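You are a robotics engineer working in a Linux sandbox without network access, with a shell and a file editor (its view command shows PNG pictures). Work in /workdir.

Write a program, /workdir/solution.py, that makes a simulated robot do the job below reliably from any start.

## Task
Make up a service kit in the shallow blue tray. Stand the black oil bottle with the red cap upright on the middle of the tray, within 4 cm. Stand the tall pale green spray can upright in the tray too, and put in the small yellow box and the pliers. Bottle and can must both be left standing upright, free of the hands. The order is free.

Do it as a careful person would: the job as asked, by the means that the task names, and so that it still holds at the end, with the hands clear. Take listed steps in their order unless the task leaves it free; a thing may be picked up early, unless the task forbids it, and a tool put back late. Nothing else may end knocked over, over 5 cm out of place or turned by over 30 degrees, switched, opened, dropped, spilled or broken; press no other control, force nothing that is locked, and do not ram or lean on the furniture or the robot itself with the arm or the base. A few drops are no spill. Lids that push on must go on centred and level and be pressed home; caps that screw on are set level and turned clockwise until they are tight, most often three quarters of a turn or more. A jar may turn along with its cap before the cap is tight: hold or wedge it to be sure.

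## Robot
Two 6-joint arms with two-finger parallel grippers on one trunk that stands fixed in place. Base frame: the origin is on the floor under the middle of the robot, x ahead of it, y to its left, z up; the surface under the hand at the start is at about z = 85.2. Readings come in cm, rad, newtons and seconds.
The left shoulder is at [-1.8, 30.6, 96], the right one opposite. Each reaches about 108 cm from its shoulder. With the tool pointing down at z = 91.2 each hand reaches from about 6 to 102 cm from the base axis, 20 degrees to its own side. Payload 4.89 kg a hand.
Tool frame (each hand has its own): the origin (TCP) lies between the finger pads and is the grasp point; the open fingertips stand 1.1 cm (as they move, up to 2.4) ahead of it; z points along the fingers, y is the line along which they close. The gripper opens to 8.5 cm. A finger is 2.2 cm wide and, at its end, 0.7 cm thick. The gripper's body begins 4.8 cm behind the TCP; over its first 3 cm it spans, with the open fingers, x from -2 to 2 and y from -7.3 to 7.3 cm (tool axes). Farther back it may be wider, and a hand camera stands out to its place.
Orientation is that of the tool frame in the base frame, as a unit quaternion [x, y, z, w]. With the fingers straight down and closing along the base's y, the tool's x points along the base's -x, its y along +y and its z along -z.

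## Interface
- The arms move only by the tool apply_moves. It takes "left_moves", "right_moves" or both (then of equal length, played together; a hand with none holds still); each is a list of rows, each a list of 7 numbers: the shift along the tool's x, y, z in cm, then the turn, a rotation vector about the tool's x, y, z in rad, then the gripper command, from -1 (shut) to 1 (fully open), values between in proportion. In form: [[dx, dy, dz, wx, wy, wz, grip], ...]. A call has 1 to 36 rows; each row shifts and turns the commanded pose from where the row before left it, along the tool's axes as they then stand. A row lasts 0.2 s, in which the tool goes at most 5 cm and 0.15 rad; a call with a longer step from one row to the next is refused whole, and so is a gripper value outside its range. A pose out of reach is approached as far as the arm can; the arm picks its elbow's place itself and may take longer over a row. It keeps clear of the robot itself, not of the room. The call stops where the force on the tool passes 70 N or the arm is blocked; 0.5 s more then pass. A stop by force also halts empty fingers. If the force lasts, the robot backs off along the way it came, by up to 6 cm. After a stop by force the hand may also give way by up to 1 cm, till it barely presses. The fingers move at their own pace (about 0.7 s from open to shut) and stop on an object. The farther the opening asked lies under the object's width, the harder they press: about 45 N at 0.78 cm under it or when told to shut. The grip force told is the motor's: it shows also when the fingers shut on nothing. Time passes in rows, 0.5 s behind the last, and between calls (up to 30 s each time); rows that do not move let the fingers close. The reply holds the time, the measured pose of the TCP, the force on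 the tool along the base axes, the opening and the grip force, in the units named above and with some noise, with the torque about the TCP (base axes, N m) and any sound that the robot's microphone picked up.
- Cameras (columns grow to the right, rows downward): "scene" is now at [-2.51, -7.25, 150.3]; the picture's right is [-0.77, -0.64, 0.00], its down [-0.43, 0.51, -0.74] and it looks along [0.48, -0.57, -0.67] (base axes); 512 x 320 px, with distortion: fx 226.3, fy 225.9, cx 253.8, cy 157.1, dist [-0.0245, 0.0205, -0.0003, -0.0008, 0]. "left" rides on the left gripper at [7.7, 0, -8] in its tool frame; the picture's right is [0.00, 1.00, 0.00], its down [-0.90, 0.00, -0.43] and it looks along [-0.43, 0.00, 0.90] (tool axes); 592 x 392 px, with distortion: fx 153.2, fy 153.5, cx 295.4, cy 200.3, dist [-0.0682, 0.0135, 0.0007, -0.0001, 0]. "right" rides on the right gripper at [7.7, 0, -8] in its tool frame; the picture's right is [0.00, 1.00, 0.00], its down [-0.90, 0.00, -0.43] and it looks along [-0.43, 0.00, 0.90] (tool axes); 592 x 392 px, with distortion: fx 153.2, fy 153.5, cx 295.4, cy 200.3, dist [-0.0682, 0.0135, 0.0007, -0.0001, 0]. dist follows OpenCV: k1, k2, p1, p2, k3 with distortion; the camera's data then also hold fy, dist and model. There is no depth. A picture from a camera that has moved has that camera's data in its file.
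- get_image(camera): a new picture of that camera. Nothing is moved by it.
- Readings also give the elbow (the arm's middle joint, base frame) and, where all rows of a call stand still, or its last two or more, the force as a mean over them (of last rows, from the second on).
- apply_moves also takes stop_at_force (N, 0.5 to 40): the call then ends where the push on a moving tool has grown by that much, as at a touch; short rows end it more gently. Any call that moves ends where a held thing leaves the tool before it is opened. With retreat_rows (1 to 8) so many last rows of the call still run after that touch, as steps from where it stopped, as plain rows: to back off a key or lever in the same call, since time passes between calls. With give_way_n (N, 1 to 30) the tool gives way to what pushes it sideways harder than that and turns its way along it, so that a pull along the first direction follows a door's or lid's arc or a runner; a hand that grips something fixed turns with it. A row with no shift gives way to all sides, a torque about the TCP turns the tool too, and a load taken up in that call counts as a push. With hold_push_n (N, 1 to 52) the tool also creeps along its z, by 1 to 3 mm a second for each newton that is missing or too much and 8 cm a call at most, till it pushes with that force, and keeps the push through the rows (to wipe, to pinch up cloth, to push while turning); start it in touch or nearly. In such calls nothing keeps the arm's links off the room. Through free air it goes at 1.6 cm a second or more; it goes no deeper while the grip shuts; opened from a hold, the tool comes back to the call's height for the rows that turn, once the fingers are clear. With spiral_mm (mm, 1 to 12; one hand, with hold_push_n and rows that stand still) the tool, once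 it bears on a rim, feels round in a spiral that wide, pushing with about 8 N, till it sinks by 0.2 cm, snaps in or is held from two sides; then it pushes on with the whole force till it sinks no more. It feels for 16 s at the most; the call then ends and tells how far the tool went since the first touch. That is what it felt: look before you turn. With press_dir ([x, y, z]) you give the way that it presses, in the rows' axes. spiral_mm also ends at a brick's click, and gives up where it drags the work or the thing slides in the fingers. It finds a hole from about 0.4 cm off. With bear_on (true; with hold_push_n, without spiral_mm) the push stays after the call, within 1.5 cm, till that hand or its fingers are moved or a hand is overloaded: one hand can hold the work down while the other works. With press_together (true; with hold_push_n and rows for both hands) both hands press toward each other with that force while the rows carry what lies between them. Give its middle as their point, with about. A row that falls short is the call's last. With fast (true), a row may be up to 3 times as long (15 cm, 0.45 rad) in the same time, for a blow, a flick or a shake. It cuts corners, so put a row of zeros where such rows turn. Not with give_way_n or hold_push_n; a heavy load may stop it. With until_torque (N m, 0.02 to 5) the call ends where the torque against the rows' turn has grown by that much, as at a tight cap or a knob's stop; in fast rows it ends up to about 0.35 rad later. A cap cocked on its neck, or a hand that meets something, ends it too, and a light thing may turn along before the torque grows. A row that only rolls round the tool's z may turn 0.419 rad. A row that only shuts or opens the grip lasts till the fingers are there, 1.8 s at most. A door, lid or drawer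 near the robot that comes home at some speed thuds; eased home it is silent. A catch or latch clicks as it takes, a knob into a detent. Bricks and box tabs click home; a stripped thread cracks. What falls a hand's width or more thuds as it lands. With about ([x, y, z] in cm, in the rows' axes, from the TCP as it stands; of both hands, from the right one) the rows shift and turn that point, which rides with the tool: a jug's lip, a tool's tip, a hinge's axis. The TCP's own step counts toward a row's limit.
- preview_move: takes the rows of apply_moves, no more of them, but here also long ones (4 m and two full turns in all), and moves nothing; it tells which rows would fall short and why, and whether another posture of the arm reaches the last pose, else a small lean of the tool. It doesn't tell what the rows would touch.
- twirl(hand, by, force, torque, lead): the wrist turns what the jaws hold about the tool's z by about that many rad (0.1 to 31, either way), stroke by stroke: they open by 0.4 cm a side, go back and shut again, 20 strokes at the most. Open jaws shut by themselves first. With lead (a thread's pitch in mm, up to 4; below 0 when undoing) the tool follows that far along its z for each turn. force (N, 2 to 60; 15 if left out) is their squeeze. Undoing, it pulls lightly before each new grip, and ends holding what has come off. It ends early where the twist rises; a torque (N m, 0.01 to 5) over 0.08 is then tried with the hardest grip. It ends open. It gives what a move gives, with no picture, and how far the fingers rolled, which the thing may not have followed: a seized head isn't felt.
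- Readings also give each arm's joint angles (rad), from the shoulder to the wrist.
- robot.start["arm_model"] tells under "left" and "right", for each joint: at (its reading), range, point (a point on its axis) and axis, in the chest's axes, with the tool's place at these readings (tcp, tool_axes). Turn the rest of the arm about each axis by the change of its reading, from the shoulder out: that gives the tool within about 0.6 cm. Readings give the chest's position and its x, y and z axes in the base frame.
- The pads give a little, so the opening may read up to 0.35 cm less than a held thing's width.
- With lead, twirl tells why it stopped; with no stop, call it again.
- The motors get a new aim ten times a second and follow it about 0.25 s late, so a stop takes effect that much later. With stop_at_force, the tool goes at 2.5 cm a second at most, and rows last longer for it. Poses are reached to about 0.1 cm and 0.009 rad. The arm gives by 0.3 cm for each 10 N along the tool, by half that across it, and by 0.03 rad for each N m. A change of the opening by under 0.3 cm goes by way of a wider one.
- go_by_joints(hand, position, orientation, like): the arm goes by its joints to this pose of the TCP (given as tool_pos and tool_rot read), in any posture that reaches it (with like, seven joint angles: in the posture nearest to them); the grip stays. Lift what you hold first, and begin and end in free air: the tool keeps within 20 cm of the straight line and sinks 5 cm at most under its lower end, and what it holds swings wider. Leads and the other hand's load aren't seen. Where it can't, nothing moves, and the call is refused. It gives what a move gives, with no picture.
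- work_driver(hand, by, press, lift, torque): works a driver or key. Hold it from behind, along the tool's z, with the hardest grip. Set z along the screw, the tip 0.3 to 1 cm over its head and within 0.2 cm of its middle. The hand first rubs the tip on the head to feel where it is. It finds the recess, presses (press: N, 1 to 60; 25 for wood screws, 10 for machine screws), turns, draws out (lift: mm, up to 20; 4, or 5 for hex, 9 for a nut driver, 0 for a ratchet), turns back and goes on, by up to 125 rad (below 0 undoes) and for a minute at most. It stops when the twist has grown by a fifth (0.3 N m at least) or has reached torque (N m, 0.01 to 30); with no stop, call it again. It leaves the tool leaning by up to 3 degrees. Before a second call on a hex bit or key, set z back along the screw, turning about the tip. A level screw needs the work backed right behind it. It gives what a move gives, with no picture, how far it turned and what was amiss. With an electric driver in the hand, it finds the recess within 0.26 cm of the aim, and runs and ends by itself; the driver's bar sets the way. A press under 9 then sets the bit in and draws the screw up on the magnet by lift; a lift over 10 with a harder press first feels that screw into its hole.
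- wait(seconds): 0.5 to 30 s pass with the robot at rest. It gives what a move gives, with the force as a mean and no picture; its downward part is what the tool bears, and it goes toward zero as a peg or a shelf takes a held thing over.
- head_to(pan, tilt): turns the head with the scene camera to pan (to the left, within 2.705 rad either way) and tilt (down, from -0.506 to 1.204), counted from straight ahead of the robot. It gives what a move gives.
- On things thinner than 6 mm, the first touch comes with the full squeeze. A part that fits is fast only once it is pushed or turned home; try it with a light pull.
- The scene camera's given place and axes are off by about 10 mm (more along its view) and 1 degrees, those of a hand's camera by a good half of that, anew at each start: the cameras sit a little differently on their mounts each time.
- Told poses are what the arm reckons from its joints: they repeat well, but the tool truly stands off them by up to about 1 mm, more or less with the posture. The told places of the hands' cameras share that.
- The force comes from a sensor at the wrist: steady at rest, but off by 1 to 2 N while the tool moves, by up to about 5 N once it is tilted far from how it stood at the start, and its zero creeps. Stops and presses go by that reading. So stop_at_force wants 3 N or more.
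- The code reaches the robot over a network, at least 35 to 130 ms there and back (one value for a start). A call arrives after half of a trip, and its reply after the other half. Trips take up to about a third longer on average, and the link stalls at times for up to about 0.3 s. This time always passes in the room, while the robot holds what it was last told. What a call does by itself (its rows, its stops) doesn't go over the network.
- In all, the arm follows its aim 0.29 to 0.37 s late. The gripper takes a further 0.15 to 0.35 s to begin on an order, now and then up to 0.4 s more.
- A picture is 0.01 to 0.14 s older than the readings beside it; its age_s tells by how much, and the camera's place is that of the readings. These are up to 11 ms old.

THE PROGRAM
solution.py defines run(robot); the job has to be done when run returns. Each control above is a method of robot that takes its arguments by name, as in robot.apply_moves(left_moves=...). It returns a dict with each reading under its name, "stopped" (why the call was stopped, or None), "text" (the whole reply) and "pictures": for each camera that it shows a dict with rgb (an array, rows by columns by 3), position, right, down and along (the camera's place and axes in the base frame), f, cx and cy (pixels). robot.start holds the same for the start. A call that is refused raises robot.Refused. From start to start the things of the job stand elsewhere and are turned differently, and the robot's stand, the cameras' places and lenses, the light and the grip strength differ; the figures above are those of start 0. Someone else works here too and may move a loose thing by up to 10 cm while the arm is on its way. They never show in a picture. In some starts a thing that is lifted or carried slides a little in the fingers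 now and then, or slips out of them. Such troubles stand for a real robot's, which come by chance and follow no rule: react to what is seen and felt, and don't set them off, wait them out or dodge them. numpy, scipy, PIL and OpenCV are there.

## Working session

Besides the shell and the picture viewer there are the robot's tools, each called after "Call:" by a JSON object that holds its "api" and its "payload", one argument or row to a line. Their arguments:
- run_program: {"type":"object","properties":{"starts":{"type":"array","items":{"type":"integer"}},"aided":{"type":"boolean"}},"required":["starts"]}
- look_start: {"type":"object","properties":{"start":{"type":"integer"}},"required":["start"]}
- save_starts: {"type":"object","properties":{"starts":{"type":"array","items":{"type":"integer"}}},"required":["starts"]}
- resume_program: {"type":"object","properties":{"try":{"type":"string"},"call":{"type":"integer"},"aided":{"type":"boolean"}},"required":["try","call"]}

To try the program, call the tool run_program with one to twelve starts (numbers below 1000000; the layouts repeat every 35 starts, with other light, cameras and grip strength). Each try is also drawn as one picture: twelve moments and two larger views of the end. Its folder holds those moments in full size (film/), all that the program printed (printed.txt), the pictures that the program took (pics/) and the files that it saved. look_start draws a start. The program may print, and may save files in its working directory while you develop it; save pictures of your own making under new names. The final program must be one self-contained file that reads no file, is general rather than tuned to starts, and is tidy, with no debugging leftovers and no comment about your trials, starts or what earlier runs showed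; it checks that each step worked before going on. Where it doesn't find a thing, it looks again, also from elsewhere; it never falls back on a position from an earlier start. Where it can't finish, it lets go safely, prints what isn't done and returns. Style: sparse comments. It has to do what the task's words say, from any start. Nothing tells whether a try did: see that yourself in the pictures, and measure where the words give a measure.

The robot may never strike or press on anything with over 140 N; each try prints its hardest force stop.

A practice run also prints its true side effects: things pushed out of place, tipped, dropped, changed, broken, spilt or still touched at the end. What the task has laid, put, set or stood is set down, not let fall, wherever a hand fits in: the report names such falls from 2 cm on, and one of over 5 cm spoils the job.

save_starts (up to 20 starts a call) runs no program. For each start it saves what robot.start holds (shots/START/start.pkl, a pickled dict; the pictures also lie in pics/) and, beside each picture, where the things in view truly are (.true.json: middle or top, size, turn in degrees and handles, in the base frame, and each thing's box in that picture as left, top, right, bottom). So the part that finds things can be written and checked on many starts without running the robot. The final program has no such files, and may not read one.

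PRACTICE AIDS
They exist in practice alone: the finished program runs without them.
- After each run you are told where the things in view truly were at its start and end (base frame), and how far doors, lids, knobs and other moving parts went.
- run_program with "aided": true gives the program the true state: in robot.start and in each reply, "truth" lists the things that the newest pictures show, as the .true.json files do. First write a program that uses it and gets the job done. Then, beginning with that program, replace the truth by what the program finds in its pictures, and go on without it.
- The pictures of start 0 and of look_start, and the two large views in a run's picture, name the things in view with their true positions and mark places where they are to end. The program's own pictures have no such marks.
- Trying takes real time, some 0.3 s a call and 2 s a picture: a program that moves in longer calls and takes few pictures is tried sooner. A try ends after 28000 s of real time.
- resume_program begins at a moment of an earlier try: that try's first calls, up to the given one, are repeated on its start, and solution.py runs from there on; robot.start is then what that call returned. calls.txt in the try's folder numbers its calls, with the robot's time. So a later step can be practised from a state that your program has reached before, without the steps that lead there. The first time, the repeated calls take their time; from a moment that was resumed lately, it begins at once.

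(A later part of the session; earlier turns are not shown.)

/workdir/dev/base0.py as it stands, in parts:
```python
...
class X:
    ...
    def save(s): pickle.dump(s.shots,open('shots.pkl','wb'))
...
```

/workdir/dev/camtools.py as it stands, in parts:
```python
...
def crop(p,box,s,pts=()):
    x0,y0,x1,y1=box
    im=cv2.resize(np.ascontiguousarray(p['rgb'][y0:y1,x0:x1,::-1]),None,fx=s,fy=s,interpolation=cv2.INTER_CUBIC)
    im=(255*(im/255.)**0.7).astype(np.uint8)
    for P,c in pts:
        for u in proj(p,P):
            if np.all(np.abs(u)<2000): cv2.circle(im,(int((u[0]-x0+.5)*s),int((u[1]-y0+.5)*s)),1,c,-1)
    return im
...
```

```bash
cd /workdir && cut -c1-200 runs/049_start215/calls.txt | head -220
```

```text
1 2.8 s apply_moves
2 3.8 s apply_moves
3 6.5 s apply_moves
4 6.9 s preview_move
5 8.4 s apply_moves
6 8.5 s get_image
7 10.3 s apply_moves
8 10.4 s get_image
9 11.9 s apply_moves
10 12.0 s get_image
11 13.6 s preview_move
12 16.6 s apply_moves
13 16.6 s get_image
14 18.4 s apply_moves
15 18.5 s get_image
16 20.3 s apply_moves
17 20.4 s get_image
18 23.4 s preview_move
19 31.1 s apply_moves
20 31.2 s get_image
21 33.0 s apply_moves
22 33.0 s get_image
23 34.6 s apply_moves
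24 34.7 s get_image
25 39.6 s preview_move
26 42.5 s apply_moves
27 42.6 s get_image
28 44.4 s apply_moves
29 44.5 s get_image
30 46.0 s apply_moves
31 46.1 s get_image
32 50.5 s preview_move
33 55.8 s apply_moves
34 55.9 s get_image
35 57.6 s apply_moves
36 57.7 s get_image
37 59.3 s apply_moves
38 59.4 s get_image
39 74.4 s preview_move
40 78.0 s apply_moves
41 78.0 s get_image
42 80.0 s apply_moves
43 80.1 s get_image
44 82.1 s apply_moves
45 82.2 s get_image
46 83.3 s apply_moves
47 85.6 s apply_moves
48 85.7 s get_image
49 88.3 s apply_moves
50 88.4 s get_image
51 90.7 s apply_moves
52 92.4 s apply_moves
53 92.5 s get_image
54 93.6 s preview_move
55 95.7 s apply_moves
56 95.8 s get_image
57 97.8 s apply_moves
58 97.9 s get_image
59 100.8 s apply_moves
60 102.9 s apply_moves
61 105.1 s apply_moves
62 105.4 s preview_move
63 107.7 s apply_moves
64 107.8 s get_image
65 108.1 s preview_move
66 112.6 s apply_moves
67 112.7 s get_image
68 118.0 s preview_move
69 122.7 s apply_moves
70 122.8 s get_image
71 124.8 s apply_moves
72 124.9 s get_image
73 126.9 s apply_moves
74 127.0 s get_image
75 128.2 s apply_moves
76 130.5 s apply_moves
77 130.6 s get_image
78 133.2 s apply_moves
79 133.3 s get_image
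80 135.5 s apply_moves
81 137.3 s apply_moves
82 137.3 s get_image
83 138.0 s preview_move
84 140.2 s apply_moves
85 142.3 s apply_moves
86 144.4 s apply_moves
87 144.8 s preview_move
88 149.7 s apply_moves
89 149.8 s get_image
90 150.0 s preview_move
91 153.0 s apply_moves
92 153.0 s get_image
93 157.4 s preview_move
94 160.4 s apply_moves
95 160.5 s get_image
96 162.4 s apply_moves
97 162.5 s get_image
98 164.5 s apply_moves
99 164.6 s get_image
100 165.8 s apply_moves
101 168.1 s apply_moves
102 168.2 s get_image
103 170.7 s apply_moves
104 170.8 s get_image
105 173.0 s apply_moves
106 174.8 s apply_moves
107 174.8 s get_image
108 175.6 s preview_move
109 178.2 s apply_moves
110 178.2 s get_image
111 180.8 s apply_moves
112 182.7 s apply_moves
113 184.8 s apply_moves
114 185.1 s preview_move
115 187.8 s apply_moves
116 187.9 s get_image
117 188.2 s preview_move
118 190.9 s apply_moves
119 191.0 s get_image
120 196.4 s preview_move
121 200.2 s apply_moves
122 200.2 s get_image
123 202.0 s apply_moves
124 202.1 s get_image
125 204.1 s apply_moves
126 204.2 s get_image
127 205.2 s apply_moves
128 207.6 s apply_moves
129 207.6 s get_image
130 210.1 s apply_moves
131 210.1 s get_image
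132 212.3 s apply_moves
133 212.4 s get_image
134 214.2 s apply_moves
135 214.3 s get_image
136 214.8 s preview_move
137 216.4 s apply_moves
138 216.4 s get_image
139 219.0 s apply_moves
140 219.1 s get_image
141 221.6 s apply_moves
142 221.7 s get_image
143 224.2 s apply_moves
144 224.3 s get_image
145 224.6 s get_image
146 228.0 s apply_moves
147 229.9 s apply_moves
148 232.0 s apply_moves
149 232.1 s get_image
150 235.8 s preview_move
151 241.5 s apply_moves
152 241.6 s get_image
153 243.4 s apply_moves
154 243.5 s get_image
155 245.4 s apply_moves
156 245.5 s get_image
157 246.7 s apply_moves
158 249.0 s apply_moves
159 249.1 s get_image
160 251.6 s apply_moves
161 251.6 s get_image
162 253.7 s apply_moves
163 253.8 s get_image
164 255.6 s apply_moves
165 255.6 s get_image
166 255.9 s preview_move
167 257.5 s apply_moves
168 257.6 s get_image
169 259.8 s apply_moves
170 259.9 s get_image
171 262.2 s apply_moves
172 262.2 s get_image
173 263.3 s apply_moves
174 263.3 s get_image
175 266.3 s apply_moves
176 268.2 s apply_moves
177 270.4 s apply_moves
178 270.4 s get_image
179 273.0 s preview_move
180 277.7 s apply_moves
181 277.8 s get_image
182 278.8 s apply_moves
183 281.2 s apply_moves
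184 281.2 s get_image
185 283.6 s apply_moves
186 283.7 s get_image
187 285.7 s apply_moves
188 285.8 s get_image
189 287.6 s apply_moves
190 287.6 s get_image
191 287.9 s preview_move
192 288.8 s apply_moves
193 288.9 s get_image
194 291.4 s apply_moves
195 291.4 s get_image
196 293.6 s apply_moves
197 293.7 s get_image
198 296.1 s apply_moves
199 296.2 s get_image
200 296.4 s get_image
201 299.8 s apply_moves
202 301.5 s apply_moves
203 303.7 s apply_moves
204 303.7 s get_image
205 307.2 s preview_move
206 310.3 s apply_moves
207 310.4 s get_image
208 312.4 s apply_moves
209 312.5 s get_image
210 314.5 s apply_moves
211 314.5 s get_image
212 315.7 s apply_moves
213 318.0 s apply_moves
214 318.0 s get_image
215 320.6 s apply_moves
216 320.7 s get_image
217 322.9 s apply_moves
218 324.7 s apply_moves
219 324.7 s get_image
220 326.8 s preview_move
```

View /workdir/runs/049_start215/film.png

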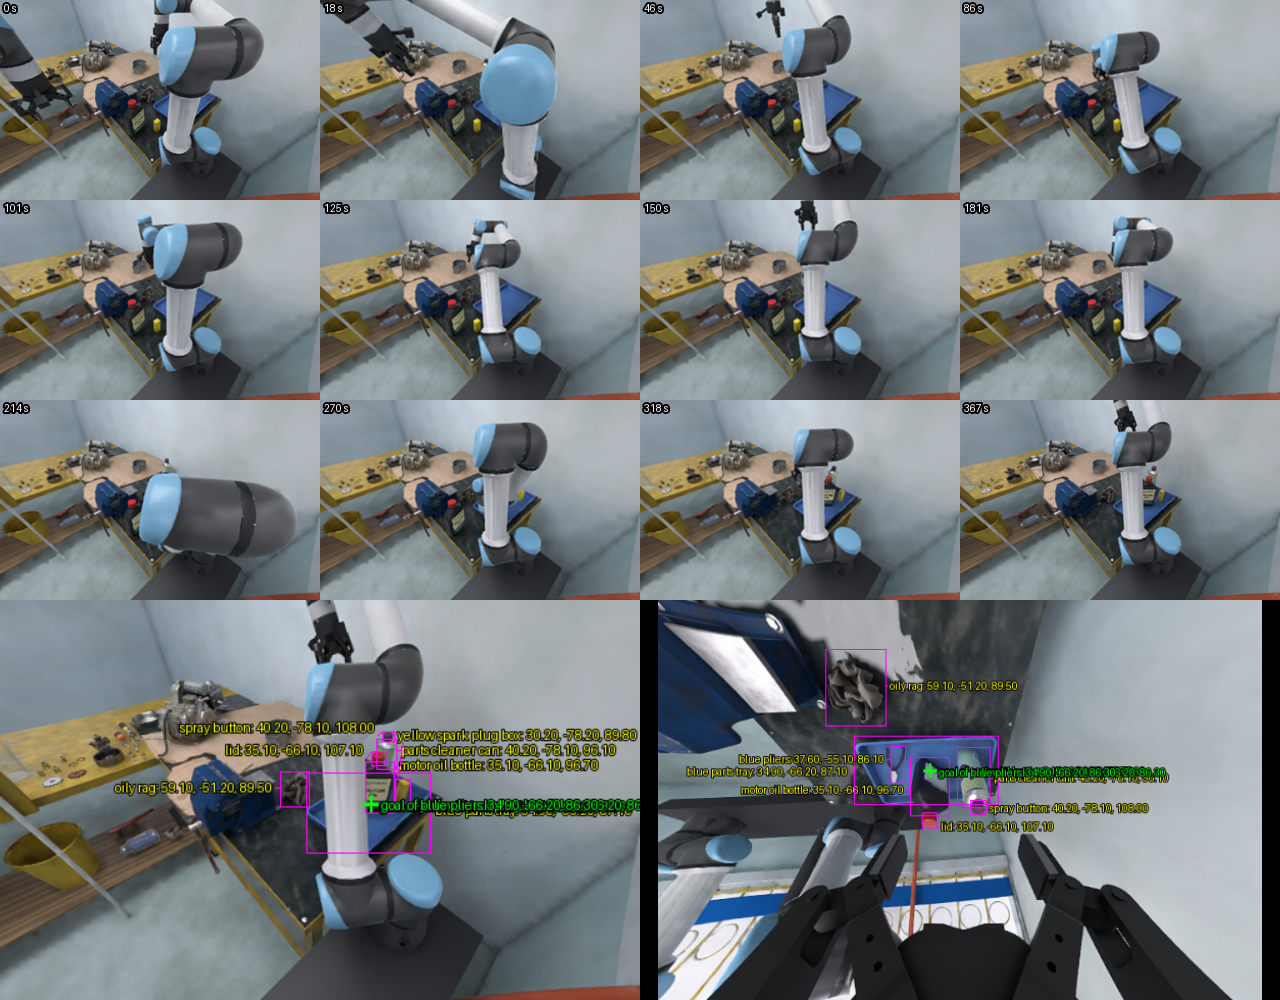

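```bash
cd /workdir && ls runs/049_start215/pics | grep -v json | tr '\n' ' '; echo; ls src dev; wc -l src/*.py
```

```text
000_left.png 000_right.png 000_scene.png 007_right.png 009_right.png 012_right.png 015_right.png 018_right.png 020_right.png 024_right.png 026_right.png 028_right.png 032_right.png 034_right.png 037_right.png 041_right.png 043_right.png 045_right.png 049_right.png 052_right.png 054_right.png 058_right.png 060_right.png 064_right.png 068_right.png 070_right.png 078_right.png 081_right.png 085_right.png 088_right.png 090_right.png 093_right.png 096_right.png 099_right.png 107_right.png 111_right.png 115_right.png 117_right.png 119_right.png 122_right.png 125_right.png 128_right.png 131_right.png 138_right.png 142_right.png 145_right.png 148_right.png 150_right.png 153_right.png 155_right.png 157_right.png 160_right.png 163_right.png 165_right.png 167_right.png 169_right.png 170_right.png 175_right.png 179_right.png 181_right.png 183_right.png 186_right.png 188_right.png 190_right.png 193_right.png 196_right.png 198_right.png 200_right.png 202_right.png 207_right.png 210_right.png 213_right.png 215_right.png 218_right.png 220_right.png 223_right.png 225_right.png 227_right.png 229_right.png 230_right.png 235_right.png 238_right.png 240_right.png 242_right.png 246_right.png 248_right.png 251_right.png 254_right.png 256_right.png 259_right.png 261_right.png 263_right.png 269_right.png 272_right.png 275_right.png 278_right.png 
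dev:
b_survey.py
base0.py
camtools.py
data.py
dbg.py
e1.py
e10.py
e11.py
e12.py
e13.py
e14.py
e15.py
e16.py
e17.py
e18.py
e2.py
e3.py
e4.py
e5.py
e6.py
e7.py
e8.py
e9.py
ed.py
fake.py
fk.py
kin0.py
lg.sh
lib.py
mk.py
sum.sh
t_b.py
t_b2.py
t_cal.py
t_cal2.py
t_can2.py
t_can3.py
t_closebox.py
t_col.py
t_crop.py
t_dbg.py
t_fallen.py
t_find.py
t_findbox.py
t_fix.py
t_glare.py
t_hold.py
t_holds.py
t_lay.py
t_mask.py
t_mem.py
t_path.py
t_pl0.py
t_pl1.py
t_plan.py
t_prev.py
t_px.py
t_refit.py
t_rep.py
t_replay.py
t_run.py
t_sh.py
t_show.py
t_slip.py
t_slip2.py
t_slip3.py
t_slip4.py
t_st.py
t_st2.py
t_st3.py
t_start.py
t_tilt.py
t_tilts.py
t_top.py
t_tray.py
t_traymove.py
t_why.py
t_yellow.py
x_drag.py
x_drop.py
x_lean.py
x_pinch.py
x_prev.py
x_raise.txt
x_res2.py
x_res3.py
x_resume.py
x_round.py
x_self.py
x_sh.py

src:
a_head.py
b_arm.py
c_camera.py
d_find.py
d_map.py
e_room.py
f_plan.py
g_job.py
   98 src/a_head.py
  126 src/b_arm.py
  209 src/c_camera.py
  296 src/d_find.py
   71 src/d_map.py
  211 src/e_room.py
  264 src/f_plan.py
  506 src/g_job.py
 1781 total
```

```bash
cd /workdir && sed -n 1180,1764p solution.py
```

```text
def plan_to(room, grip, start, tool, gap=np.inf, merit=0.0):
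    """The way by which the held thing is set down with the tool at this pose."""
    room, down = room.having(grip.held[0], None), descent(grip, tool)
    legs, way = room.route(grip, start, nth(down, 0), down.p[0, 2], enough=1.0)
    if not legs:
        return None
    way = min(way, room.clearance(grip, down).min() + 0.5)
    merit += 3 * min(way - 1, 0) - 0.1 * max(legs[1].p[0, 2] - tool.p[2] - 5, 0)
    return Plan(tool, legs, min(gap, way), merit, (tool, compose(tool, grip.held[1])))


def plan_carry(room, grip, start, tries=6):
    tools, gaps, merits = rank_places(room, grip, start)
    best = None
    for i in range(min(tries, len(gaps))):
        if best and best.merit > merits[i] - 0.4:
            break
        plan = plan_to(room, grip, start, nth(tools, i), gaps[i], merits[i])
        if plan and (not best or plan.merit > best.merit):
            best = plan
    return best


def plan_pick(room, hand, start, name):
    """The grip from which the thing can best be brought to a place in the tray, with the route to above it."""
    arm, pose, empty = room.arms[hand], room.things[name], Grip(hand, APPROACH[name])
    tools, costs = grips(name, pose)
    for R in room.tried[name][1:]:
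        costs = costs + np.clip(1.5 - np.linalg.norm(tools.R - R, axis=(1, 2)), 0, None)
    gaps = np.min([room.clearance(empty, backed(tools, by), name) for by in (0, HOVER / 2, HOVER)]
                  + [room.swing_gaps(empty, start, backed(tools, HOVER)) + 0.5], 0)
    merits = worth(gaps) - costs - 0.04 * effort(arm, start, tools) - strain(arm, tools)
    options = []
    for i in np.argsort(-merits):
        if gaps[i] < -1 or (len(options) > 3 and merits[i] + 3.3 < sorted(o[0] for o in options)[-3]) or len(options) > 30:
            break
        path, in_hand = lift(name, pose, nth(tools, i))
        grip, way = Grip(hand, WIDTH[name], (name, in_hand)), room.having(name, None).clearance(Grip(hand, WIDTH[name]), path)[1:].min()
        place_merits = rank_places(room, grip, nth(path, -1))[2] if way > min(gaps[i], 0.3) - 0.3 else []
        if len(place_merits):
            options.append((merits[i] + place_merits[0], i, grip, nth(path, -1)))
    best = None
    for promise, i, grip, lifted in sorted(options, reverse=True)[:5]:
        if best and best.merit > promise - 0.5:
            break
        tool = nth(tools, i)
        near = np.linalg.norm(start.p - backed(tool, HOVER).p) < 8
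        legs, gap = room.high_route(empty, start, backed(tool, HOVER), BENCH if near else ABOVE_ALL)
        carry = gap > -1 and plan_carry(room, grip, lifted, tries=2)
        if carry:
            plan = Plan(tool, legs, min(gaps[i], gap, carry.gap), merits[i] + carry.merit + 5 * min(gap - 0.5, 0), carry.outcome)
            best = plan if not best or plan.merit > best.merit else best
    return best


def plan_order(room, hand, start, names, least_gap, bound=np.inf):
    """The least lack of room with which these things can go in one after the other, the first of them, and its plan."""
    best = min(bound, 5.0 * len(names)), None, None
    for name in names:
        plan = best[0] > 0.2 and plan_pick(room, hand, start, name)
        lack = max(0.2 - plan.gap, 0) if plan and plan.gap > least_gap else np.inf
        if lack < best[0] - 0.2:
            (tool, pose), others = plan.outcome, [other for other in names if other != name]
            lack += plan_order(room.having(name, pose), hand, backed(tool, HOVER), others, least_gap, best[0] - lack)[0]
        if lack < best[0] - 0.2:
            best = lack, name, plan
    return best


def head_room(room, hand, pliers):
    """The room that the best grip on the pliers' head has, once the other things are out of the way."""
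    room = copy.copy(room)
    room.things = {"tray": room.things["tray"]}
    return room.clearance(Grip(hand, APPROACH["pliers"]), grips("pliers", pliers)[0]).max()


def plan_pull(room, hand, start):
    """A grip on one of the pliers' handles. Its outcome: the pull along the bench that frees their head."""
    pose, empty, rest = room.things["pliers"], Grip(hand, APPROACH["pliers"]), room.having("pliers", None)
    handles = [grips("pliers", shifted(pose, pose.R[:, :2] @ sleeve[3])) for sleeve in SLEEVES]
    tools, costs = join([tools for tools, _ in handles]), np.concatenate([costs for _, costs in handles])
    gaps = np.min([rest.clearance(empty, backed(tools, by)) for by in (0, HOVER)], 0)
    pulls = np.concatenate([ring(far, far, far, 0, 12) for far in (3, 6, 9)])
    gains = np.minimum([head_room(room, hand, shifted(pose, pull)) for pull in pulls], 1.5) - 0.05 * np.linalg.norm(pulls, axis=1)
    for i in np.argsort(costs - worth(gaps))[:4]:
        tool = nth(tools, i)
        grip = Grip(hand, 1.2, ("pliers", compose(invert(tool), pose)))
        merits = gains + [3 * min(rest.path_gap(grip, line(tool, shifted(tool, pull)), 0.5), 0.5) - 1.5 for pull in pulls]
        legs, gap = room.high_route(empty, start, backed(tool, HOVER), ABOVE_ALL)
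        if min(gaps[i], gap) > -0.5 and merits.max() > -0.5:
            return Plan(tool, legs, min(gaps[i], gap), merits.max(), pulls[merits.argmax()])
    return None


# ---------------------------------------------------------------- the job

SURE = {"tray": 0.6, "bottle": 0.6, "can": 0.8, "box": 0.6, "pliers": 0.8}
MOST_LOAD = {"bottle": 11.0, "can": 10.0, "box": 4.0, "pliers": 6.5}


class Trouble(Exception):
    pass


class Job:
    def __init__(self, robot):
        self.robot, self.state = robot, dict(robot.start)
        pictures = robot.start["pictures"]
        self.cameras = {name: Camera(pictures[name], self.tool(name) if name in HANDS else None) for name in pictures}
        self.room = Room({hand: Arm(hand, robot.start) for hand in HANDS}, {hand: self.cameras[hand].mount.p for hand in HANDS})
        self.views = [View(self.cameras[name], pictures[name], FULL_OPEN) for name in pictures]
        self.asked = dict.fromkeys(HANDS, FULL_OPEN)
        self.hand = self.held = self.apparent = None
        self.hang = self.tare = 0.0
        self.doubted, self.falls = set(), {}
        self.known_free = np.concatenate([np.c_[points[:, :2], radii + 8] for points, radii in map(self.body, HANDS)]
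                                         + [[(*(arm.base - 14 * arm.mirror)[:2], 19) for arm in self.room.arms.values()]])

    # ---- moving

    def tool(self, hand=None):
        hand = hand or self.hand
        return Pose(np.array(self.state[f"{hand}_tool_pos"], float), Rotation.from_quat(self.state[f"{hand}_tool_rot"]).as_matrix())

    def opening(self, hand=None):
        return float(np.clip(self.state[f"{hand or self.hand}_opening"], 0, FULL_OPEN))

    def grip(self, hand=None):
        return Grip(hand or self.hand, self.opening(hand), self.held, self.hang)

    def upward_force(self):
        return self.state[f"{self.hand}_ft_force"][2]

    def load(self):
        return self.tare - self.upward_force()

    def body(self, hand):
        return self.room.body(self.grip(hand), self.tool(hand))[2:]

    def rows(self, poses, hand):
        """The rows that lead from where the tool is through these poses."""
        steps = compose(invert(join([stack([self.tool(hand)]), nth(poses, slice(-1))])), poses)
        grip = np.full(len(poses.p), 2 * self.asked[hand] / FULL_OPEN - 1)
        return {f"{hand}_moves": np.c_[steps.p, Rotation.from_matrix(steps.R).as_rotvec(), grip].tolist()}

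    def is_refused(self, legs):
        """Asks the robot whether it can follow the legs. Postures that it can't take are avoided from then on."""
        path = join(legs)
        path = nth(path, np.linspace(0, len(path.p) - 1, min(len(path.p), MOST_ROWS)).round().astype(int))
        short = self.robot.preview_move(**self.rows(path, self.hand)).get(f"{self.hand} hand would fall short")
        if short:
            rows = np.int32(re.findall(r"\d+", short.split("(")[0])) - 1
            self.room.barred += list(self.room.arms[self.hand].solve(path)[0][rows[[0, -1]]])
        return bool(short)

    def follow(self, legs, speed=4.0, spin=0.13, hand=None, **options):
        """Moves along the legs. Returns why it was stopped, if it was."""
        hand, calls = hand or self.hand, []
        for poses in (poses for leg in legs for poses in timed(leg, speed, spin)):
            calls.append(join([calls.pop(), poses]) if calls and len(calls[-1].p) + len(poses.p) <= MOST_ROWS else poses)
        for call in calls:
            self.state.update(self.robot.apply_moves(**self.rows(call, hand), **options))
            if self.state["stopped"]:
                return self.state["stopped"]
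            if np.linalg.norm(self.tool(hand).p - call.p[-1]) > 1.5:
                return "the arm fell short"
        return None

    def move(self, legs, **options):
        stopped = self.follow(legs, **options)
        if stopped:
            raise Trouble(stopped)

        self.asked[self.hand] = opening
        self.state.update(self.robot.apply_moves(**{f"{self.hand}_moves": [[0.0] * 6 + [2 * opening / FULL_OPEN - 1]] * 3}))

    # ---- looking

    def look(self, name=None):
        name = name or self.hand
        picture = self.robot.get_image(camera=name)["pictures"][name]
        return View(self.cameras[name], picture, self.opening(name) if name in HANDS else None)

    def level(self, points):
        inside = False
        if "tray" in self.room.things:
            x, y, _ = np.moveaxis((points - self.room.things["tray"].p) @ self.room.things["tray"].R, -1, 0)
            inside = outline_distance(x, y, *TRAY_HALF, TRAY_CORNER) < -1
        return np.where(inside, TRAY_FLOOR, BENCH + 0 * points[..., 0])

    def middle(self):
        return np.mean([pose.p for pose in self.room.things.values()], 0)

    def refence(self):
        discs = [self.known_free, np.reshape([(*pose.p[:2], 15) for pose in self.room.things.values()], (-1, 3))]
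        if self.room.clutter:
            discs.append(np.c_[self.room.clutter.bench, np.full(len(self.room.clutter.bench), 5)])
        self.room.fence(np.concatenate(discs))

    def find(self, name, views, middle, reach, fallen=False):
        if name == "pliers":
            return locate_pliers(views, self.level, middle, reach)
        return locate(name, views, self.level if name != "tray" else lambda p: BENCH,
                      lambda p: p[0] > 10 and np.linalg.norm((p - middle)[:2]) < reach, fallen)

    def take_stock(self, views):
        things = self.room.things
        for name in PARTS:
            found = self.find(name, views, *((things["tray"].p, 70) if "tray" in things else (np.zeros(3), 135)))
            if found and found.score > SURE[name]:
                things[name] = found.pose
        if self.hand and self.cameras[self.hand].calibrated:
            found = self.find("pliers", views, self.middle(), 50)
            if found.score > SURE["pliers"]:
                things["pliers"] = found.pose
        self.refence()

    def prepare(self):
        """Gets a first idea of where the work is, picks the nearer hand, and takes the other one out of its way."""
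        self.take_stock(self.views)
        for pan in (0.0, -0.7, 0.7, -1.4, 1.4):
            if len(self.room.things) < 2:
                self.state.update(self.robot.head_to(pan=pan, tilt=0.75))
                self.views.append(self.look("scene"))
                self.take_stock(self.views)
        if not self.room.things:
            raise Trouble("none of the things is in sight")
        self.hand = min(HANDS, key=lambda hand: np.linalg.norm(self.room.arms[hand].base - self.middle()))
        for hand in HANDS:
            tool = self.tool(hand)
            self.follow([line(tool, shifted(tool, max(BENCH + 39 - tool.p[2], 0) * UP))], hand=hand)
        for hand in set(HANDS) - {self.hand}:
            arm = self.room.arms[hand]
            self.follow([line(self.tool(hand), Pose(arm.base + [36, 12, 28] * arm.mirror, self.tool(hand).R))], hand=hand)
            self.room.resting[hand] = self.body(hand)

    def stereo_poses(self, tool):
        axes = tool.R @ self.cameras[self.hand].mount.R
        return [shifted(tool, -BASELINE * axes[..., 0]), shifted(tool, -BASELINE * axes[..., 1]), tool]

    def next_station(self, seen, focus, spread, stereo=False):
        """Goes to the clear place that adds most to what the views have shown around the focus points."""
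        middle, camera = np.mean(focus, 0), self.cameras[self.hand]
        spots = np.concatenate([level_grid(middle, 54, 9, BENCH + height).reshape(-1, 3) for height in (0, 21)])
        weight = np.exp(-(np.linalg.norm((spots[:, None] - focus)[..., :2], axis=-1).min(1) / spread) ** 2)
        weight *= np.clip((spots[:, 0] - np.min(focus, 0)[0]) / 10 + 1, 0, 1)
        eyes = np.concatenate([level_grid(middle, 42, 7, BENCH + height).reshape(-1, 3) for height in (46, 52)])
        aims = np.concatenate([share * middle + (1 - share) * (eyes * [1, 1, 0] + BENCH * UP) for share in (0.2, 0.7)])
        tools, efforts = camera_poses(self.room, self.grip(), self.tool(), np.tile(eyes, (2, 1)), aims)

        def sight(poses):
            rays = spots - poses.p[:, None]
            x, y = np.moveaxis(camera.project(rays @ poses.R), -1, 0) / np.reshape(camera.rays.shape[1::-1], (2, 1, 1))
            rays = unit(rays)
            return rays, np.clip((-rays[..., 2] - 0.4) * 4, 0, 1) * (np.abs(x - 0.5) < 0.42) * (y > 0.08) * (y < 0.62)

        rays, shown = sight(compose(tools, camera.mount))
        novelty, unlike = np.ones(shown.shape), np.ones(len(efforts))
        for view in seen:
            old_rays, old = sight(stack([view.pose]))
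            novelty *= 1 - old * (0.3 + 0.7 * np.exp(-((rays - old_rays) ** 2).sum(-1) / 0.25))
            unlike = np.minimum(unlike, np.linalg.norm(tools.R[..., 1] - view.tool.R[:, 1], axis=1))
        gain = (shown * novelty) @ weight
        merit = gain / gain.max(initial=1e-9) + 0.3 * unlike * stereo - 0.02 * efforts
        for n, batch in enumerate(np.array_split(np.argsort(-merit), 1 + len(merit) // 200)):
            stops = self.stereo_poses(nth(tools, batch))[0 if stereo else 2:]
            for i in np.flatnonzero(np.min([self.room.clearance(self.grip(), poses) for poses in stops], 0) > 0.5)[:2]:
                route = self.room.high_route if self.room.clutter else self.room.route
                legs, gap = route(self.grip(), self.tool(), nth(stops[0], i), BENCH + 34)
                if gap > max(0.4 - 0.3 * n, -2) and not self.is_refused(legs + [stack([nth(poses, i) for poses in stops])]):
                    self.move(legs)
                    views = [self.look()]
                    for poses in stops[1:]:
                        self.move([line(self.tool(), nth(poses, i))])
                        views.append(self.look())
                    return views
        raise Trouble("no place to look from")

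    def survey(self):
< truncated lines 281-289 >
...ns.append(self.next_station(mains, focus, 22 if len(room.things) == 5 else 40, stereo=True))
            except Trouble as trouble:
                print(f"Looking round: {trouble}.")
                continue
            mains.append(stations[-1][-1])
            if len(stations) in (3, 5, 7):
                calibrate(camera, mains + [view for view in self.views if view.camera is camera], self.middle())
            self.take_stock(mains + [view for view in self.views if view.camera is camera or not camera.calibrated])
        clutter, arm = Clutter(self.middle()), room.arms[self.hand]
        while stations:
            station = stations.pop()
            for view in station[:-1]:
                view.update()
            links = np.r_[arm.solve(station[-1].tool)[2], [arm.base]][::2]
            radii = np.r_[arm.RADII, 9][::2]
            clutter.add(station, lambda x: (room.to_things(x) < 2) | (cdist(x, links) < radii + 4).any(1)
                        | (np.linalg.norm(x - arm.base, axis=-1) < 15))
        clutter.settle(room.to_things)
        room.clutter = clutter
        self.refence()

    def search(self, names):
        """Looks for these things afresh, from more and more sides, till the views agree on where they are."""
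        things, views, names = self.room.things, [], list(names)
        last = {name: things.get(name, things["tray"]).p for name in names}
        self.asked[self.hand] = FULL_OPEN
        while names and len(views) < 7:
            views += self.next_station(views, np.array([last[name] for name in names]), 10 + 3 * len(views))
            for name in names[:] if len(views) > 1 else ():
                found = self.find(name, views, last[name], min(10 * len(views), 40), fallen=True)
                plain = found and (name == "pliers" or is_upright(found.pose))
                if found and found.score > SURE[name] * (1 if plain else 2) and len(views) > (1 if plain else 2):
                    things[name] = found.pose
                    names.remove(name)
        for name in set(names) - {"tray"}:
            things.pop(name, None)
        self.doubted.clear()
        self.refence()

    def watch(self):
        """Takes a picture and follows the things that it shows to have moved. Returns it, and whether any had."""
        view, things, moved = self.look(), self.room.things, False
        for name in (name for name in PARTS if name in things and not (self.held and name == self.held[0])):
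            judge = edge_match if name == "tray" else lambda *args: agreement(*args)[0]
            score = judge(name, things[name], view)
            if score > 0.5 or agreement(name, things[name], view)[1] < 0.3 or (name == "tray" and view.pose.p[2] < BENCH + 21):
                continue
            found = self.find(name, [view], main_spot(name, things[name]), 13, fallen=name != "bottle")
            if found and found.score > 0.4 and displacement(name, things[name], found.pose) > (3.0 if name == "tray" else 1.5):
                if judge(name, found.pose, view) > max(0.6, score + 0.25):
                    things[name], moved = found.pose, True
                    self.doubted.add(name)
        return view, moved

    # ---- picking up

    def check_ahead(self):
        view, moved = self.watch()
        if moved:
            raise Trouble("something has moved")
        return view

    def refit(self, name, view, least_gain=-0.025):
        """The thing's pose from close by, if that agrees better with the picture than the known one."""
        old = self.room.things[name]
        if name == "pliers":
            pose, score = locate_pliers([view], self.level, old.p, 3)
        else:
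            ways = ON_LEVEL[:2] if name == "bottle" or (name == "can" and is_upright(old)) else ON_LEVEL
            pose = fit(name, old, [view], rounds=3, ways=ways, trust=1.0 if name == "can" else 0.02)
            if agreement(name, pose, view)[0] < agreement(name, old, view)[0] + least_gain:
                pose = old
            score = agreement(name, pose, view, max)[0]
        if score < 0.4:
            self.doubted.add(name)
            raise Trouble(f"lost sight of the {name}")
        return pose

    def reach_for(self, name, plan):
        """Goes to just short of the thing, looking on the way. Returns the pose in which to take hold."""
        for attempt in (1, 2, 3):
            if self.is_refused(plan.legs + [line(backed(plan.tool, HOVER), plan.tool), lift(name, self.room.things[name], plan.tool)[0]]):
                break
            self.asked[self.hand] = APPROACH[name]
            self.move(plan.legs[:2])
            for piece in pieces(plan.legs[2], 6):
                if len(plan.legs[2].p) > 3:
                    self.check_ahead()
                self.move([piece], speed=2.5)
            pose = self.refit(name, self.check_ahead())
            change, self.room.things[name] = compose(pose, invert(self.room.things[name])), pose
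            tool = compose(change, plan.tool)
            if np.linalg.norm(tool.p - plan.tool.p) < 1.0 and abs(heading(change.R)) < 0.15 * attempt:
                self.move([line(self.tool(), backed(tool, HOVER))], speed=1.5)
                return tool
            plan = plan_pick(self.room, self.hand, self.tool(), name)
            if not plan:
                break
        raise Trouble(f"no way to take hold of the {name}")

    def pick(self, name, plan):
        tool = self.reach_for(name, plan)
        try:
            for by in (HOVER / 2, 0):
                self.move([line(self.tool(), backed(tool, by))], speed=1.0, stop_at_force=6)
                if np.linalg.norm(self.refit(name, self.check_ahead(), 0.18).p - self.room.things[name].p) > 1.3:
                    raise Trouble(f"the {name} moved")
            self.tare = self.upward_force()
            self.set_grip(0.0)
            if abs(self.opening() - WIDTH[name]) > 0.8:
                raise Trouble(f"the fingers missed the {name}")
        except Trouble:
            self.doubted.add(name)
            self.let_go(name)
            raise
        pose, tool = self.room.things[name], self.tool()
        path, in_hand = lift(name, pose, tool)
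        self.held = name, in_hand
        if name != "pliers":
            seen = fit(name, pose, [self.look()], ways=ANY_WAY[:3], trust=0.3)
            self.apparent = shifted(in_hand, (seen.p - pose.p) @ tool.R)
        if self.carry([path], speed=0.5, stop_at_force=25) or self.load() > MOST_LOAD[name]:
            self.abandon()
            raise Trouble(f"the {name} caught on something")

    def free_pliers(self):
        """Where the fingers have no room beside the pliers' head, draws them clear by a handle."""
        room = self.room
        wanted = "pliers" in self.undone() and "pliers" in room.things and len(room.tried["pliers"]) < 7
        plan = wanted and head_room(room, self.hand, room.things["pliers"]) < -0.6 and plan_pull(room, self.hand, self.tool())
        if plan:
            room.tried["pliers"].append(plan.tool.R)
            tool = self.reach_for("pliers", plan)
            if not self.follow([line(self.tool(), tool)], speed=1.0, stop_at_force=6):
                self.set_grip(0.0)
                self.follow([line(self.tool(), shifted(self.tool(), plan.outcome + 0.3 * UP))], speed=0.5, stop_at_force=10)
                room.things["pliers"] = shifted(room.things["pliers"], plan.outcome)
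            self.doubted.add("pliers")
            self.let_go("pliers")
            self.search(self.doubted)

    def let_go(self, name):
        self.set_grip(max(RELEASE[name], self.asked[self.hand]))
        self.held, self.hang = None, 0.0
        self.follow([line(self.tool(), backed(self.tool(), HOVER))], speed=1.5)

    # ---- setting down

    def carry(self, legs, **options):
        """Moves with the thing in the hand. Returns why it was stopped, if it was."""
        name, in_hand = self.held
        stopped = self.follow(legs, **options)
        self.room.things[name] = compose(self.tool(), in_hand)
        if "left the tool" in str(stopped) or self.opening() < WIDTH[name] - 1.0:
            spot = apply(self.room.things[name], np.array([MIDDLE[name]]))[0]
            self.falls[name] = lowest_point(name, self.room.things[name]) - BENCH
            self.room.things[name] = standing(*spot[:2], z=self.level(spot))
            self.doubted.update((name, "tray"))
            if self.opening() > 0.5 and self.load() > 1.8:
                self.lower()
            self.let_go(name)
            raise Trouble(f"the {name} slipped out")
        return stopped

    def lower(self):
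        """Goes straight down till what hangs in the fingers bears on something."""
        self.follow([line(self.tool(), shifted(self.tool(), (BENCH + 2 - self.tool().p[2]) * UP))], speed=0.3, stop_at_force=4)

    def has_changed(self):
        """Looks whether the held thing has slid in the fingers or another one has moved, and follows it."""
        (name, in_hand), tool, (view, moved) = self.held, self.tool(), self.watch()
        slip = name != "pliers" and slip_of(name, compose(tool, self.apparent), view)
        if slip:
            slip = compose(invert(tool), compose(slip, tool))
            self.held, self.apparent = (name, compose(slip, in_hand)), compose(slip, self.apparent)
        return moved or bool(slip)

    def stand_up(self, way):
        """The can has slid down onto its foot: unless that is on the rim, goes back till it stands straight, and lets go."""
        tool = self.tool()
        back = trailing_foot(self.look(), way, self.level(tool.p)) if np.linalg.norm(way[:2]) > 1 else 0
        if distance_to("tray", self.room.things["tray"], (tool.p + back) * [1, 1, 0] + BENCH * UP) > 2.5:
            self.follow([line(tool, shifted(tool, back))], speed=0.4)
            self.room.things["can"] = standing(*self.tool().p[:2])
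            self.abandon()
            raise Trouble("the can slid down in the fingers")

    def set_down(self, plan, early):
        """Carries out the plan and lets go. False if something changed on the way, or the touch came too early."""
        name, down = self.held[0], descent(self.grip(), plan.tool)
        legs = plan.legs if name == "pliers" else self.room.having(name, None).lowered(self.grip(), plan.legs)
        if self.is_refused(legs + [down]):
            return False
        for piece in (piece for leg in legs for piece in pieces(leg, 6 if name == "can" else 9)):
            load, stopped = self.load(), self.carry([piece], speed=2.5, spin=0.1)
            if name == "can" and self.load() < load - 2.5 and lean_of(piece.R[-1] @ piece.R[0].T) < 0.1:
                self.stand_up(piece.p[-1] - piece.p[0])
            if self.has_changed() or stopped:
                return False
        down = join([down, stack([shifted(plan.tool, -3.5 * UP)])])
        self.carry([down], speed=0.4 if name == "pliers" else 0.25, stop_at_force=14 if self.hang else 4)
        height = self.tool().p[2] - plan.tool.p[2]
        if height > early:
            self.hang = max(self.hang, height) if name == "pliers" else 0.0
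            self.carry([line(self.tool(), shifted(self.tool(), 1.5 * UP))], speed=1.0)
            return False
        self.room.things[name] = compose(plan.tool, self.held[1])
        self.falls.pop(name, None)
        self.let_go(name)
        self.watch()
        return True

    def place(self, name):
        """Sets the held thing down in the tray, or else back where it came from."""
        origin = compose(self.tool(), self.held[1])
        origin = shifted(origin, (self.level(origin.p) - lowest_point(name, origin)) * UP)
        for attempt in range(12):
            self.has_changed()
            plan = attempt < 9 and plan_carry(self.room, self.grip(), self.tool())
            if not plan or plan.gap < -2:
                plan = plan_to(self.room, self.grip(), self.tool(), compose(origin, invert(self.held[1])))
            if not plan or plan.gap < -2:
                break
            if self.set_down(plan, 0.8 if attempt < 2 else 2.8):
                return
        self.abandon()
        raise Trouble(f"no way to set the {name} down in the tray")

    def abandon(self):
        """Sets what is in the hand down on whatever is below."""
        self.doubted.update((self.held[0], "tray"))
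        self.falls[self.held[0]] = 0.0
        self.lower()
        self.let_go(self.held[0])

    # ---- the whole

    def undone(self):
        return [name for name in ORDER if name in self.falls or not is_done(name, self.room.things)]

    def leave_fallen(self):
        """What has slipped into the tray and lies well there is set down anew, unless the hand can't get at it."""
        for name in [name for name in self.falls if is_done(name, self.room.things)]:
            hard_fall = self.falls[name] > 3
            plan = len(self.room.tried[name]) < 4 + 4 * hard_fall and plan_pick(self.room, self.hand, self.tool(), name)
            if not plan or plan.gap < (-0.8 if hard_fall else 0.3):
                print(f"The {name} slipped from the fingers into the tray; left there.")
                del self.falls[name]

    def work(self):
        self.prepare()
        self.survey()
        if "tray" not in self.room.things:
            raise Trouble("the tray is nowhere to be seen")
        room, dead_ends = self.room, 0
        for _ in range(20):
            try:
                if self.doubted:
                    self.search(self.doubted)
                self.free_pliers()
                self.leave_fallen()
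                if not self.undone():
                    self.search(self.room.things)
                    if not self.undone():
                        return
                names = sorted(set(self.undone()) & set(room.things), key=lambda n: (len(room.tried[n]) // 3, ORDER.index(n)))
                _, name, plan = plan_order(room, self.hand, self.tool(), names, -1.0 - 0.4 * dead_ends)
                if plan:
                    room.tried[name].append(plan.tool.R)
                    self.pick(name, plan)
                    self.place(name)
                elif dead_ends < 3:
                    dead_ends += 1
                    self.doubted.update(self.undone())
                else:
                    break
            except Trouble as trouble:
                print(f"Trying again: {trouble}.")
        raise Trouble("no way to go on")

    def withdraw(self):
        if self.held:
            self.abandon()
        if self.hand:
            top = self.room.arms[self.hand].raised(self.tool(), max(ABOVE_ALL - self.tool().p[2], 0))
            self.follow([line(self.tool(), top)], speed=1.0, stop_at_force=10)


def run(robot):
    job = Job(robot)
    try:
        job.work()
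    except Exception as trouble:
        print(f"Stopped: {trouble}.")
        job.withdraw()
    undone = job.undone()
    print(f"Not set down in the tray as asked: {', '.join(undone)}." if undone else "The kit is complete.")
```

```bash
cd /workdir && cat > tmp/mont.py <<'E'
import sys,glob
from PIL import Image, ImageDraw
d=sys.argv[1]; ns=[int(x) for x in sys.argv[2:]]
ims=[]
for n in ns:
    im=Image.open(f"{d}/pics/{n:03d}_right.png").convert("RGB").crop((146,40,446,340))
    ImageDraw.Draw(im).text((3,3),str(n),fill=(255,255,0)); ims.append(im)
W=5
out=Image.new("RGB",(300*W,300*((len(ims)+W-1)//W)))
for i,im in enumerate(ims): out.paste(im,(300*(i%W),300*(i//W)))
out.save("tmp/a.png")
E
python tmp/mont.py runs/049_start215 52 54 58 60 64 68 70 85 88 90 93 96 99 119 122 125 128 131 138 142 | head; cat runs/049_start215/pics/064_right.json | head -c 900
```

```text
{"position": [68.85, -51.45, 95.72], "right": [0.7926, 0.6098, 0.0011], "down": [0.5093, -0.663, 0.5487], "along": [0.3352, -0.4345, -0.836], "f": 153.2, "cx": 295.4, "cy": 200.3, "fy": 153.5, "dist": [-0.0682, 0.0135, 0.0007, -0.0001, 0], "model": "radial", "age_s": 0.03}
```

View /workdir/tmp/a.png

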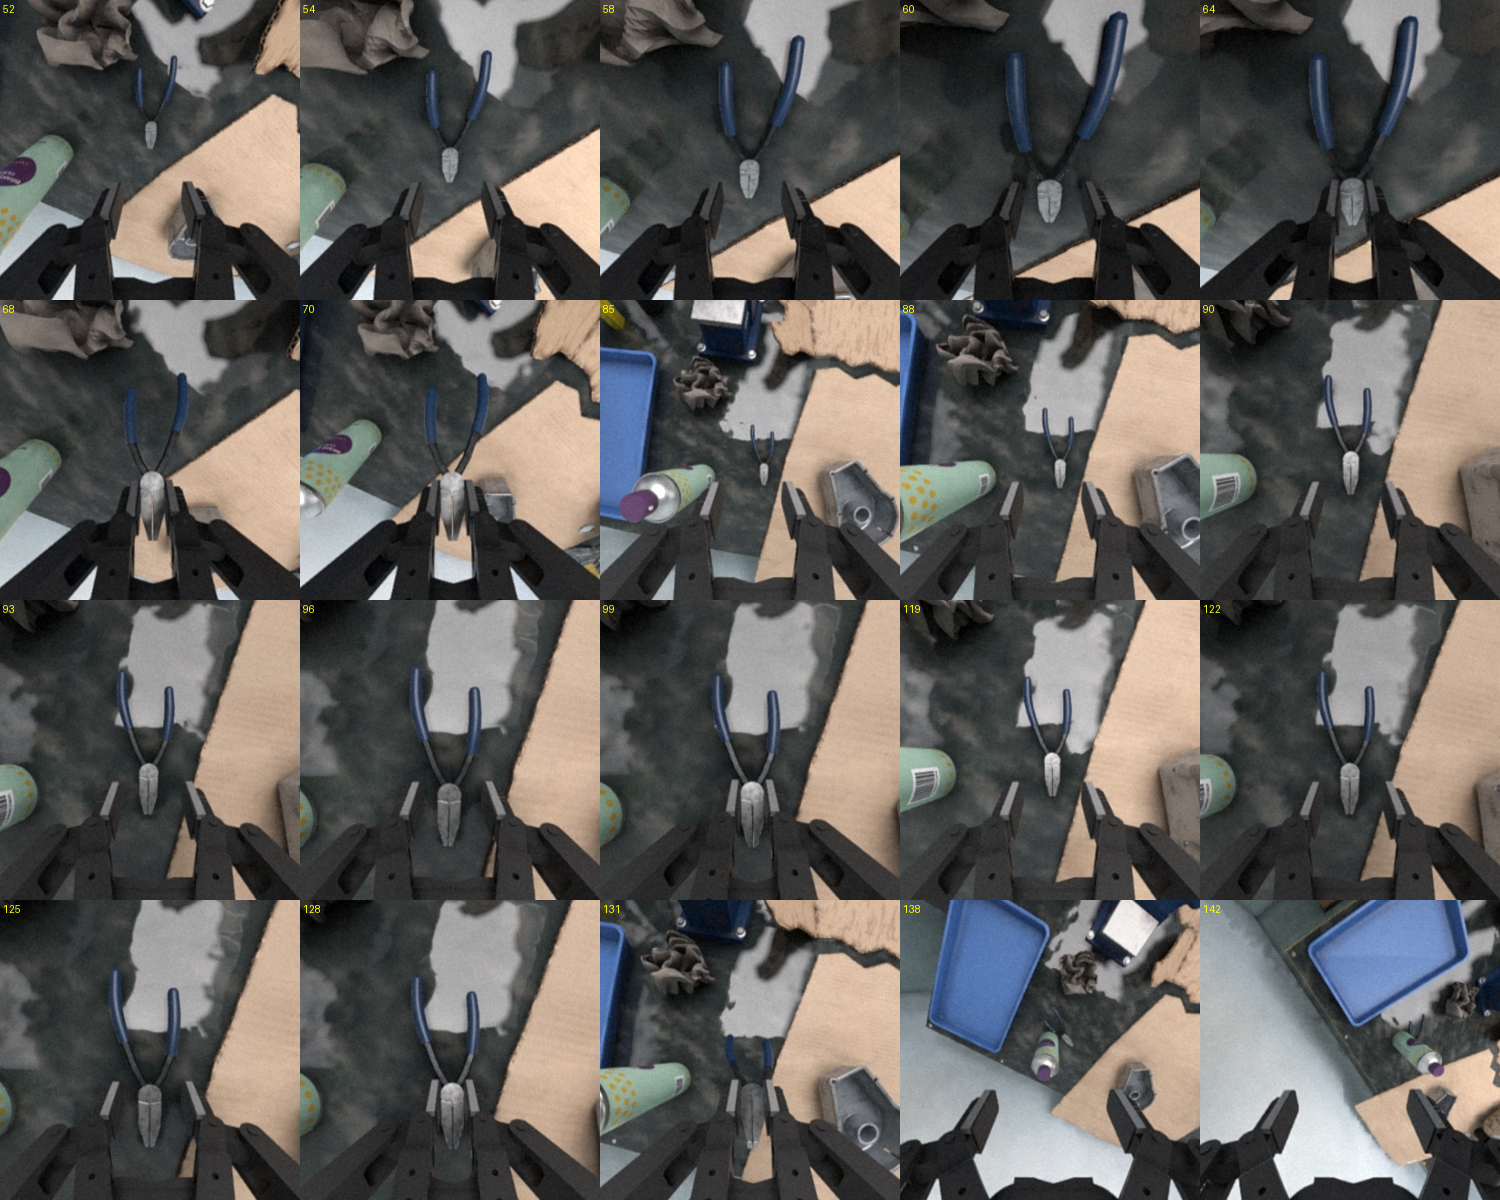

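```bash
cd /workdir && for d in runs/0[2-4]*; do [ -f $d/printed.txt ] || continue; s=$(grep -ho "the [a-z]* slipped out\|can slid down" $d/printed.txt | sed 's/the //; s/ slipped out//' | tr '\n' ' '); r=$(basename $d); n=${r#*start}; echo "$r L$((n%35)) $s"; done > tmp/slips.txt; wc -l tmp/slips.txt; awk 'NF>2' tmp/slips.txt
```

```text
132 tmp/slips.txt
031_start176 L1 pliers 
032_start168 L28 can 
032_start171 L31 can 
032_start173 L33 can bottle 
032_start180 L5 can 
032_start184 L9 can 
033_start203 L28 pliers can 
033_start206 L31 pliers 
033_start209 L34 pliers 
033_start210 L0 pliers 
039_start17 L17 can slid down 
039_start19 L19 can 
039_start27 L27 can 
039_start28 L28 can 
040_start13 L13 can slid down 
040_start17 L17 can slid down 
040_start19 L19 can 
040_start27 L27 can slid down 
040_start28 L28 can slid down 
040_start29 L29 can slid down can slid down 
041_start53 L18 pliers pliers 
041_start56 L21 can 
049_start215 L5 pliers pliers pliers 
049_start219 L9 pliers 
049_start220 L10 pliers pliers 
```

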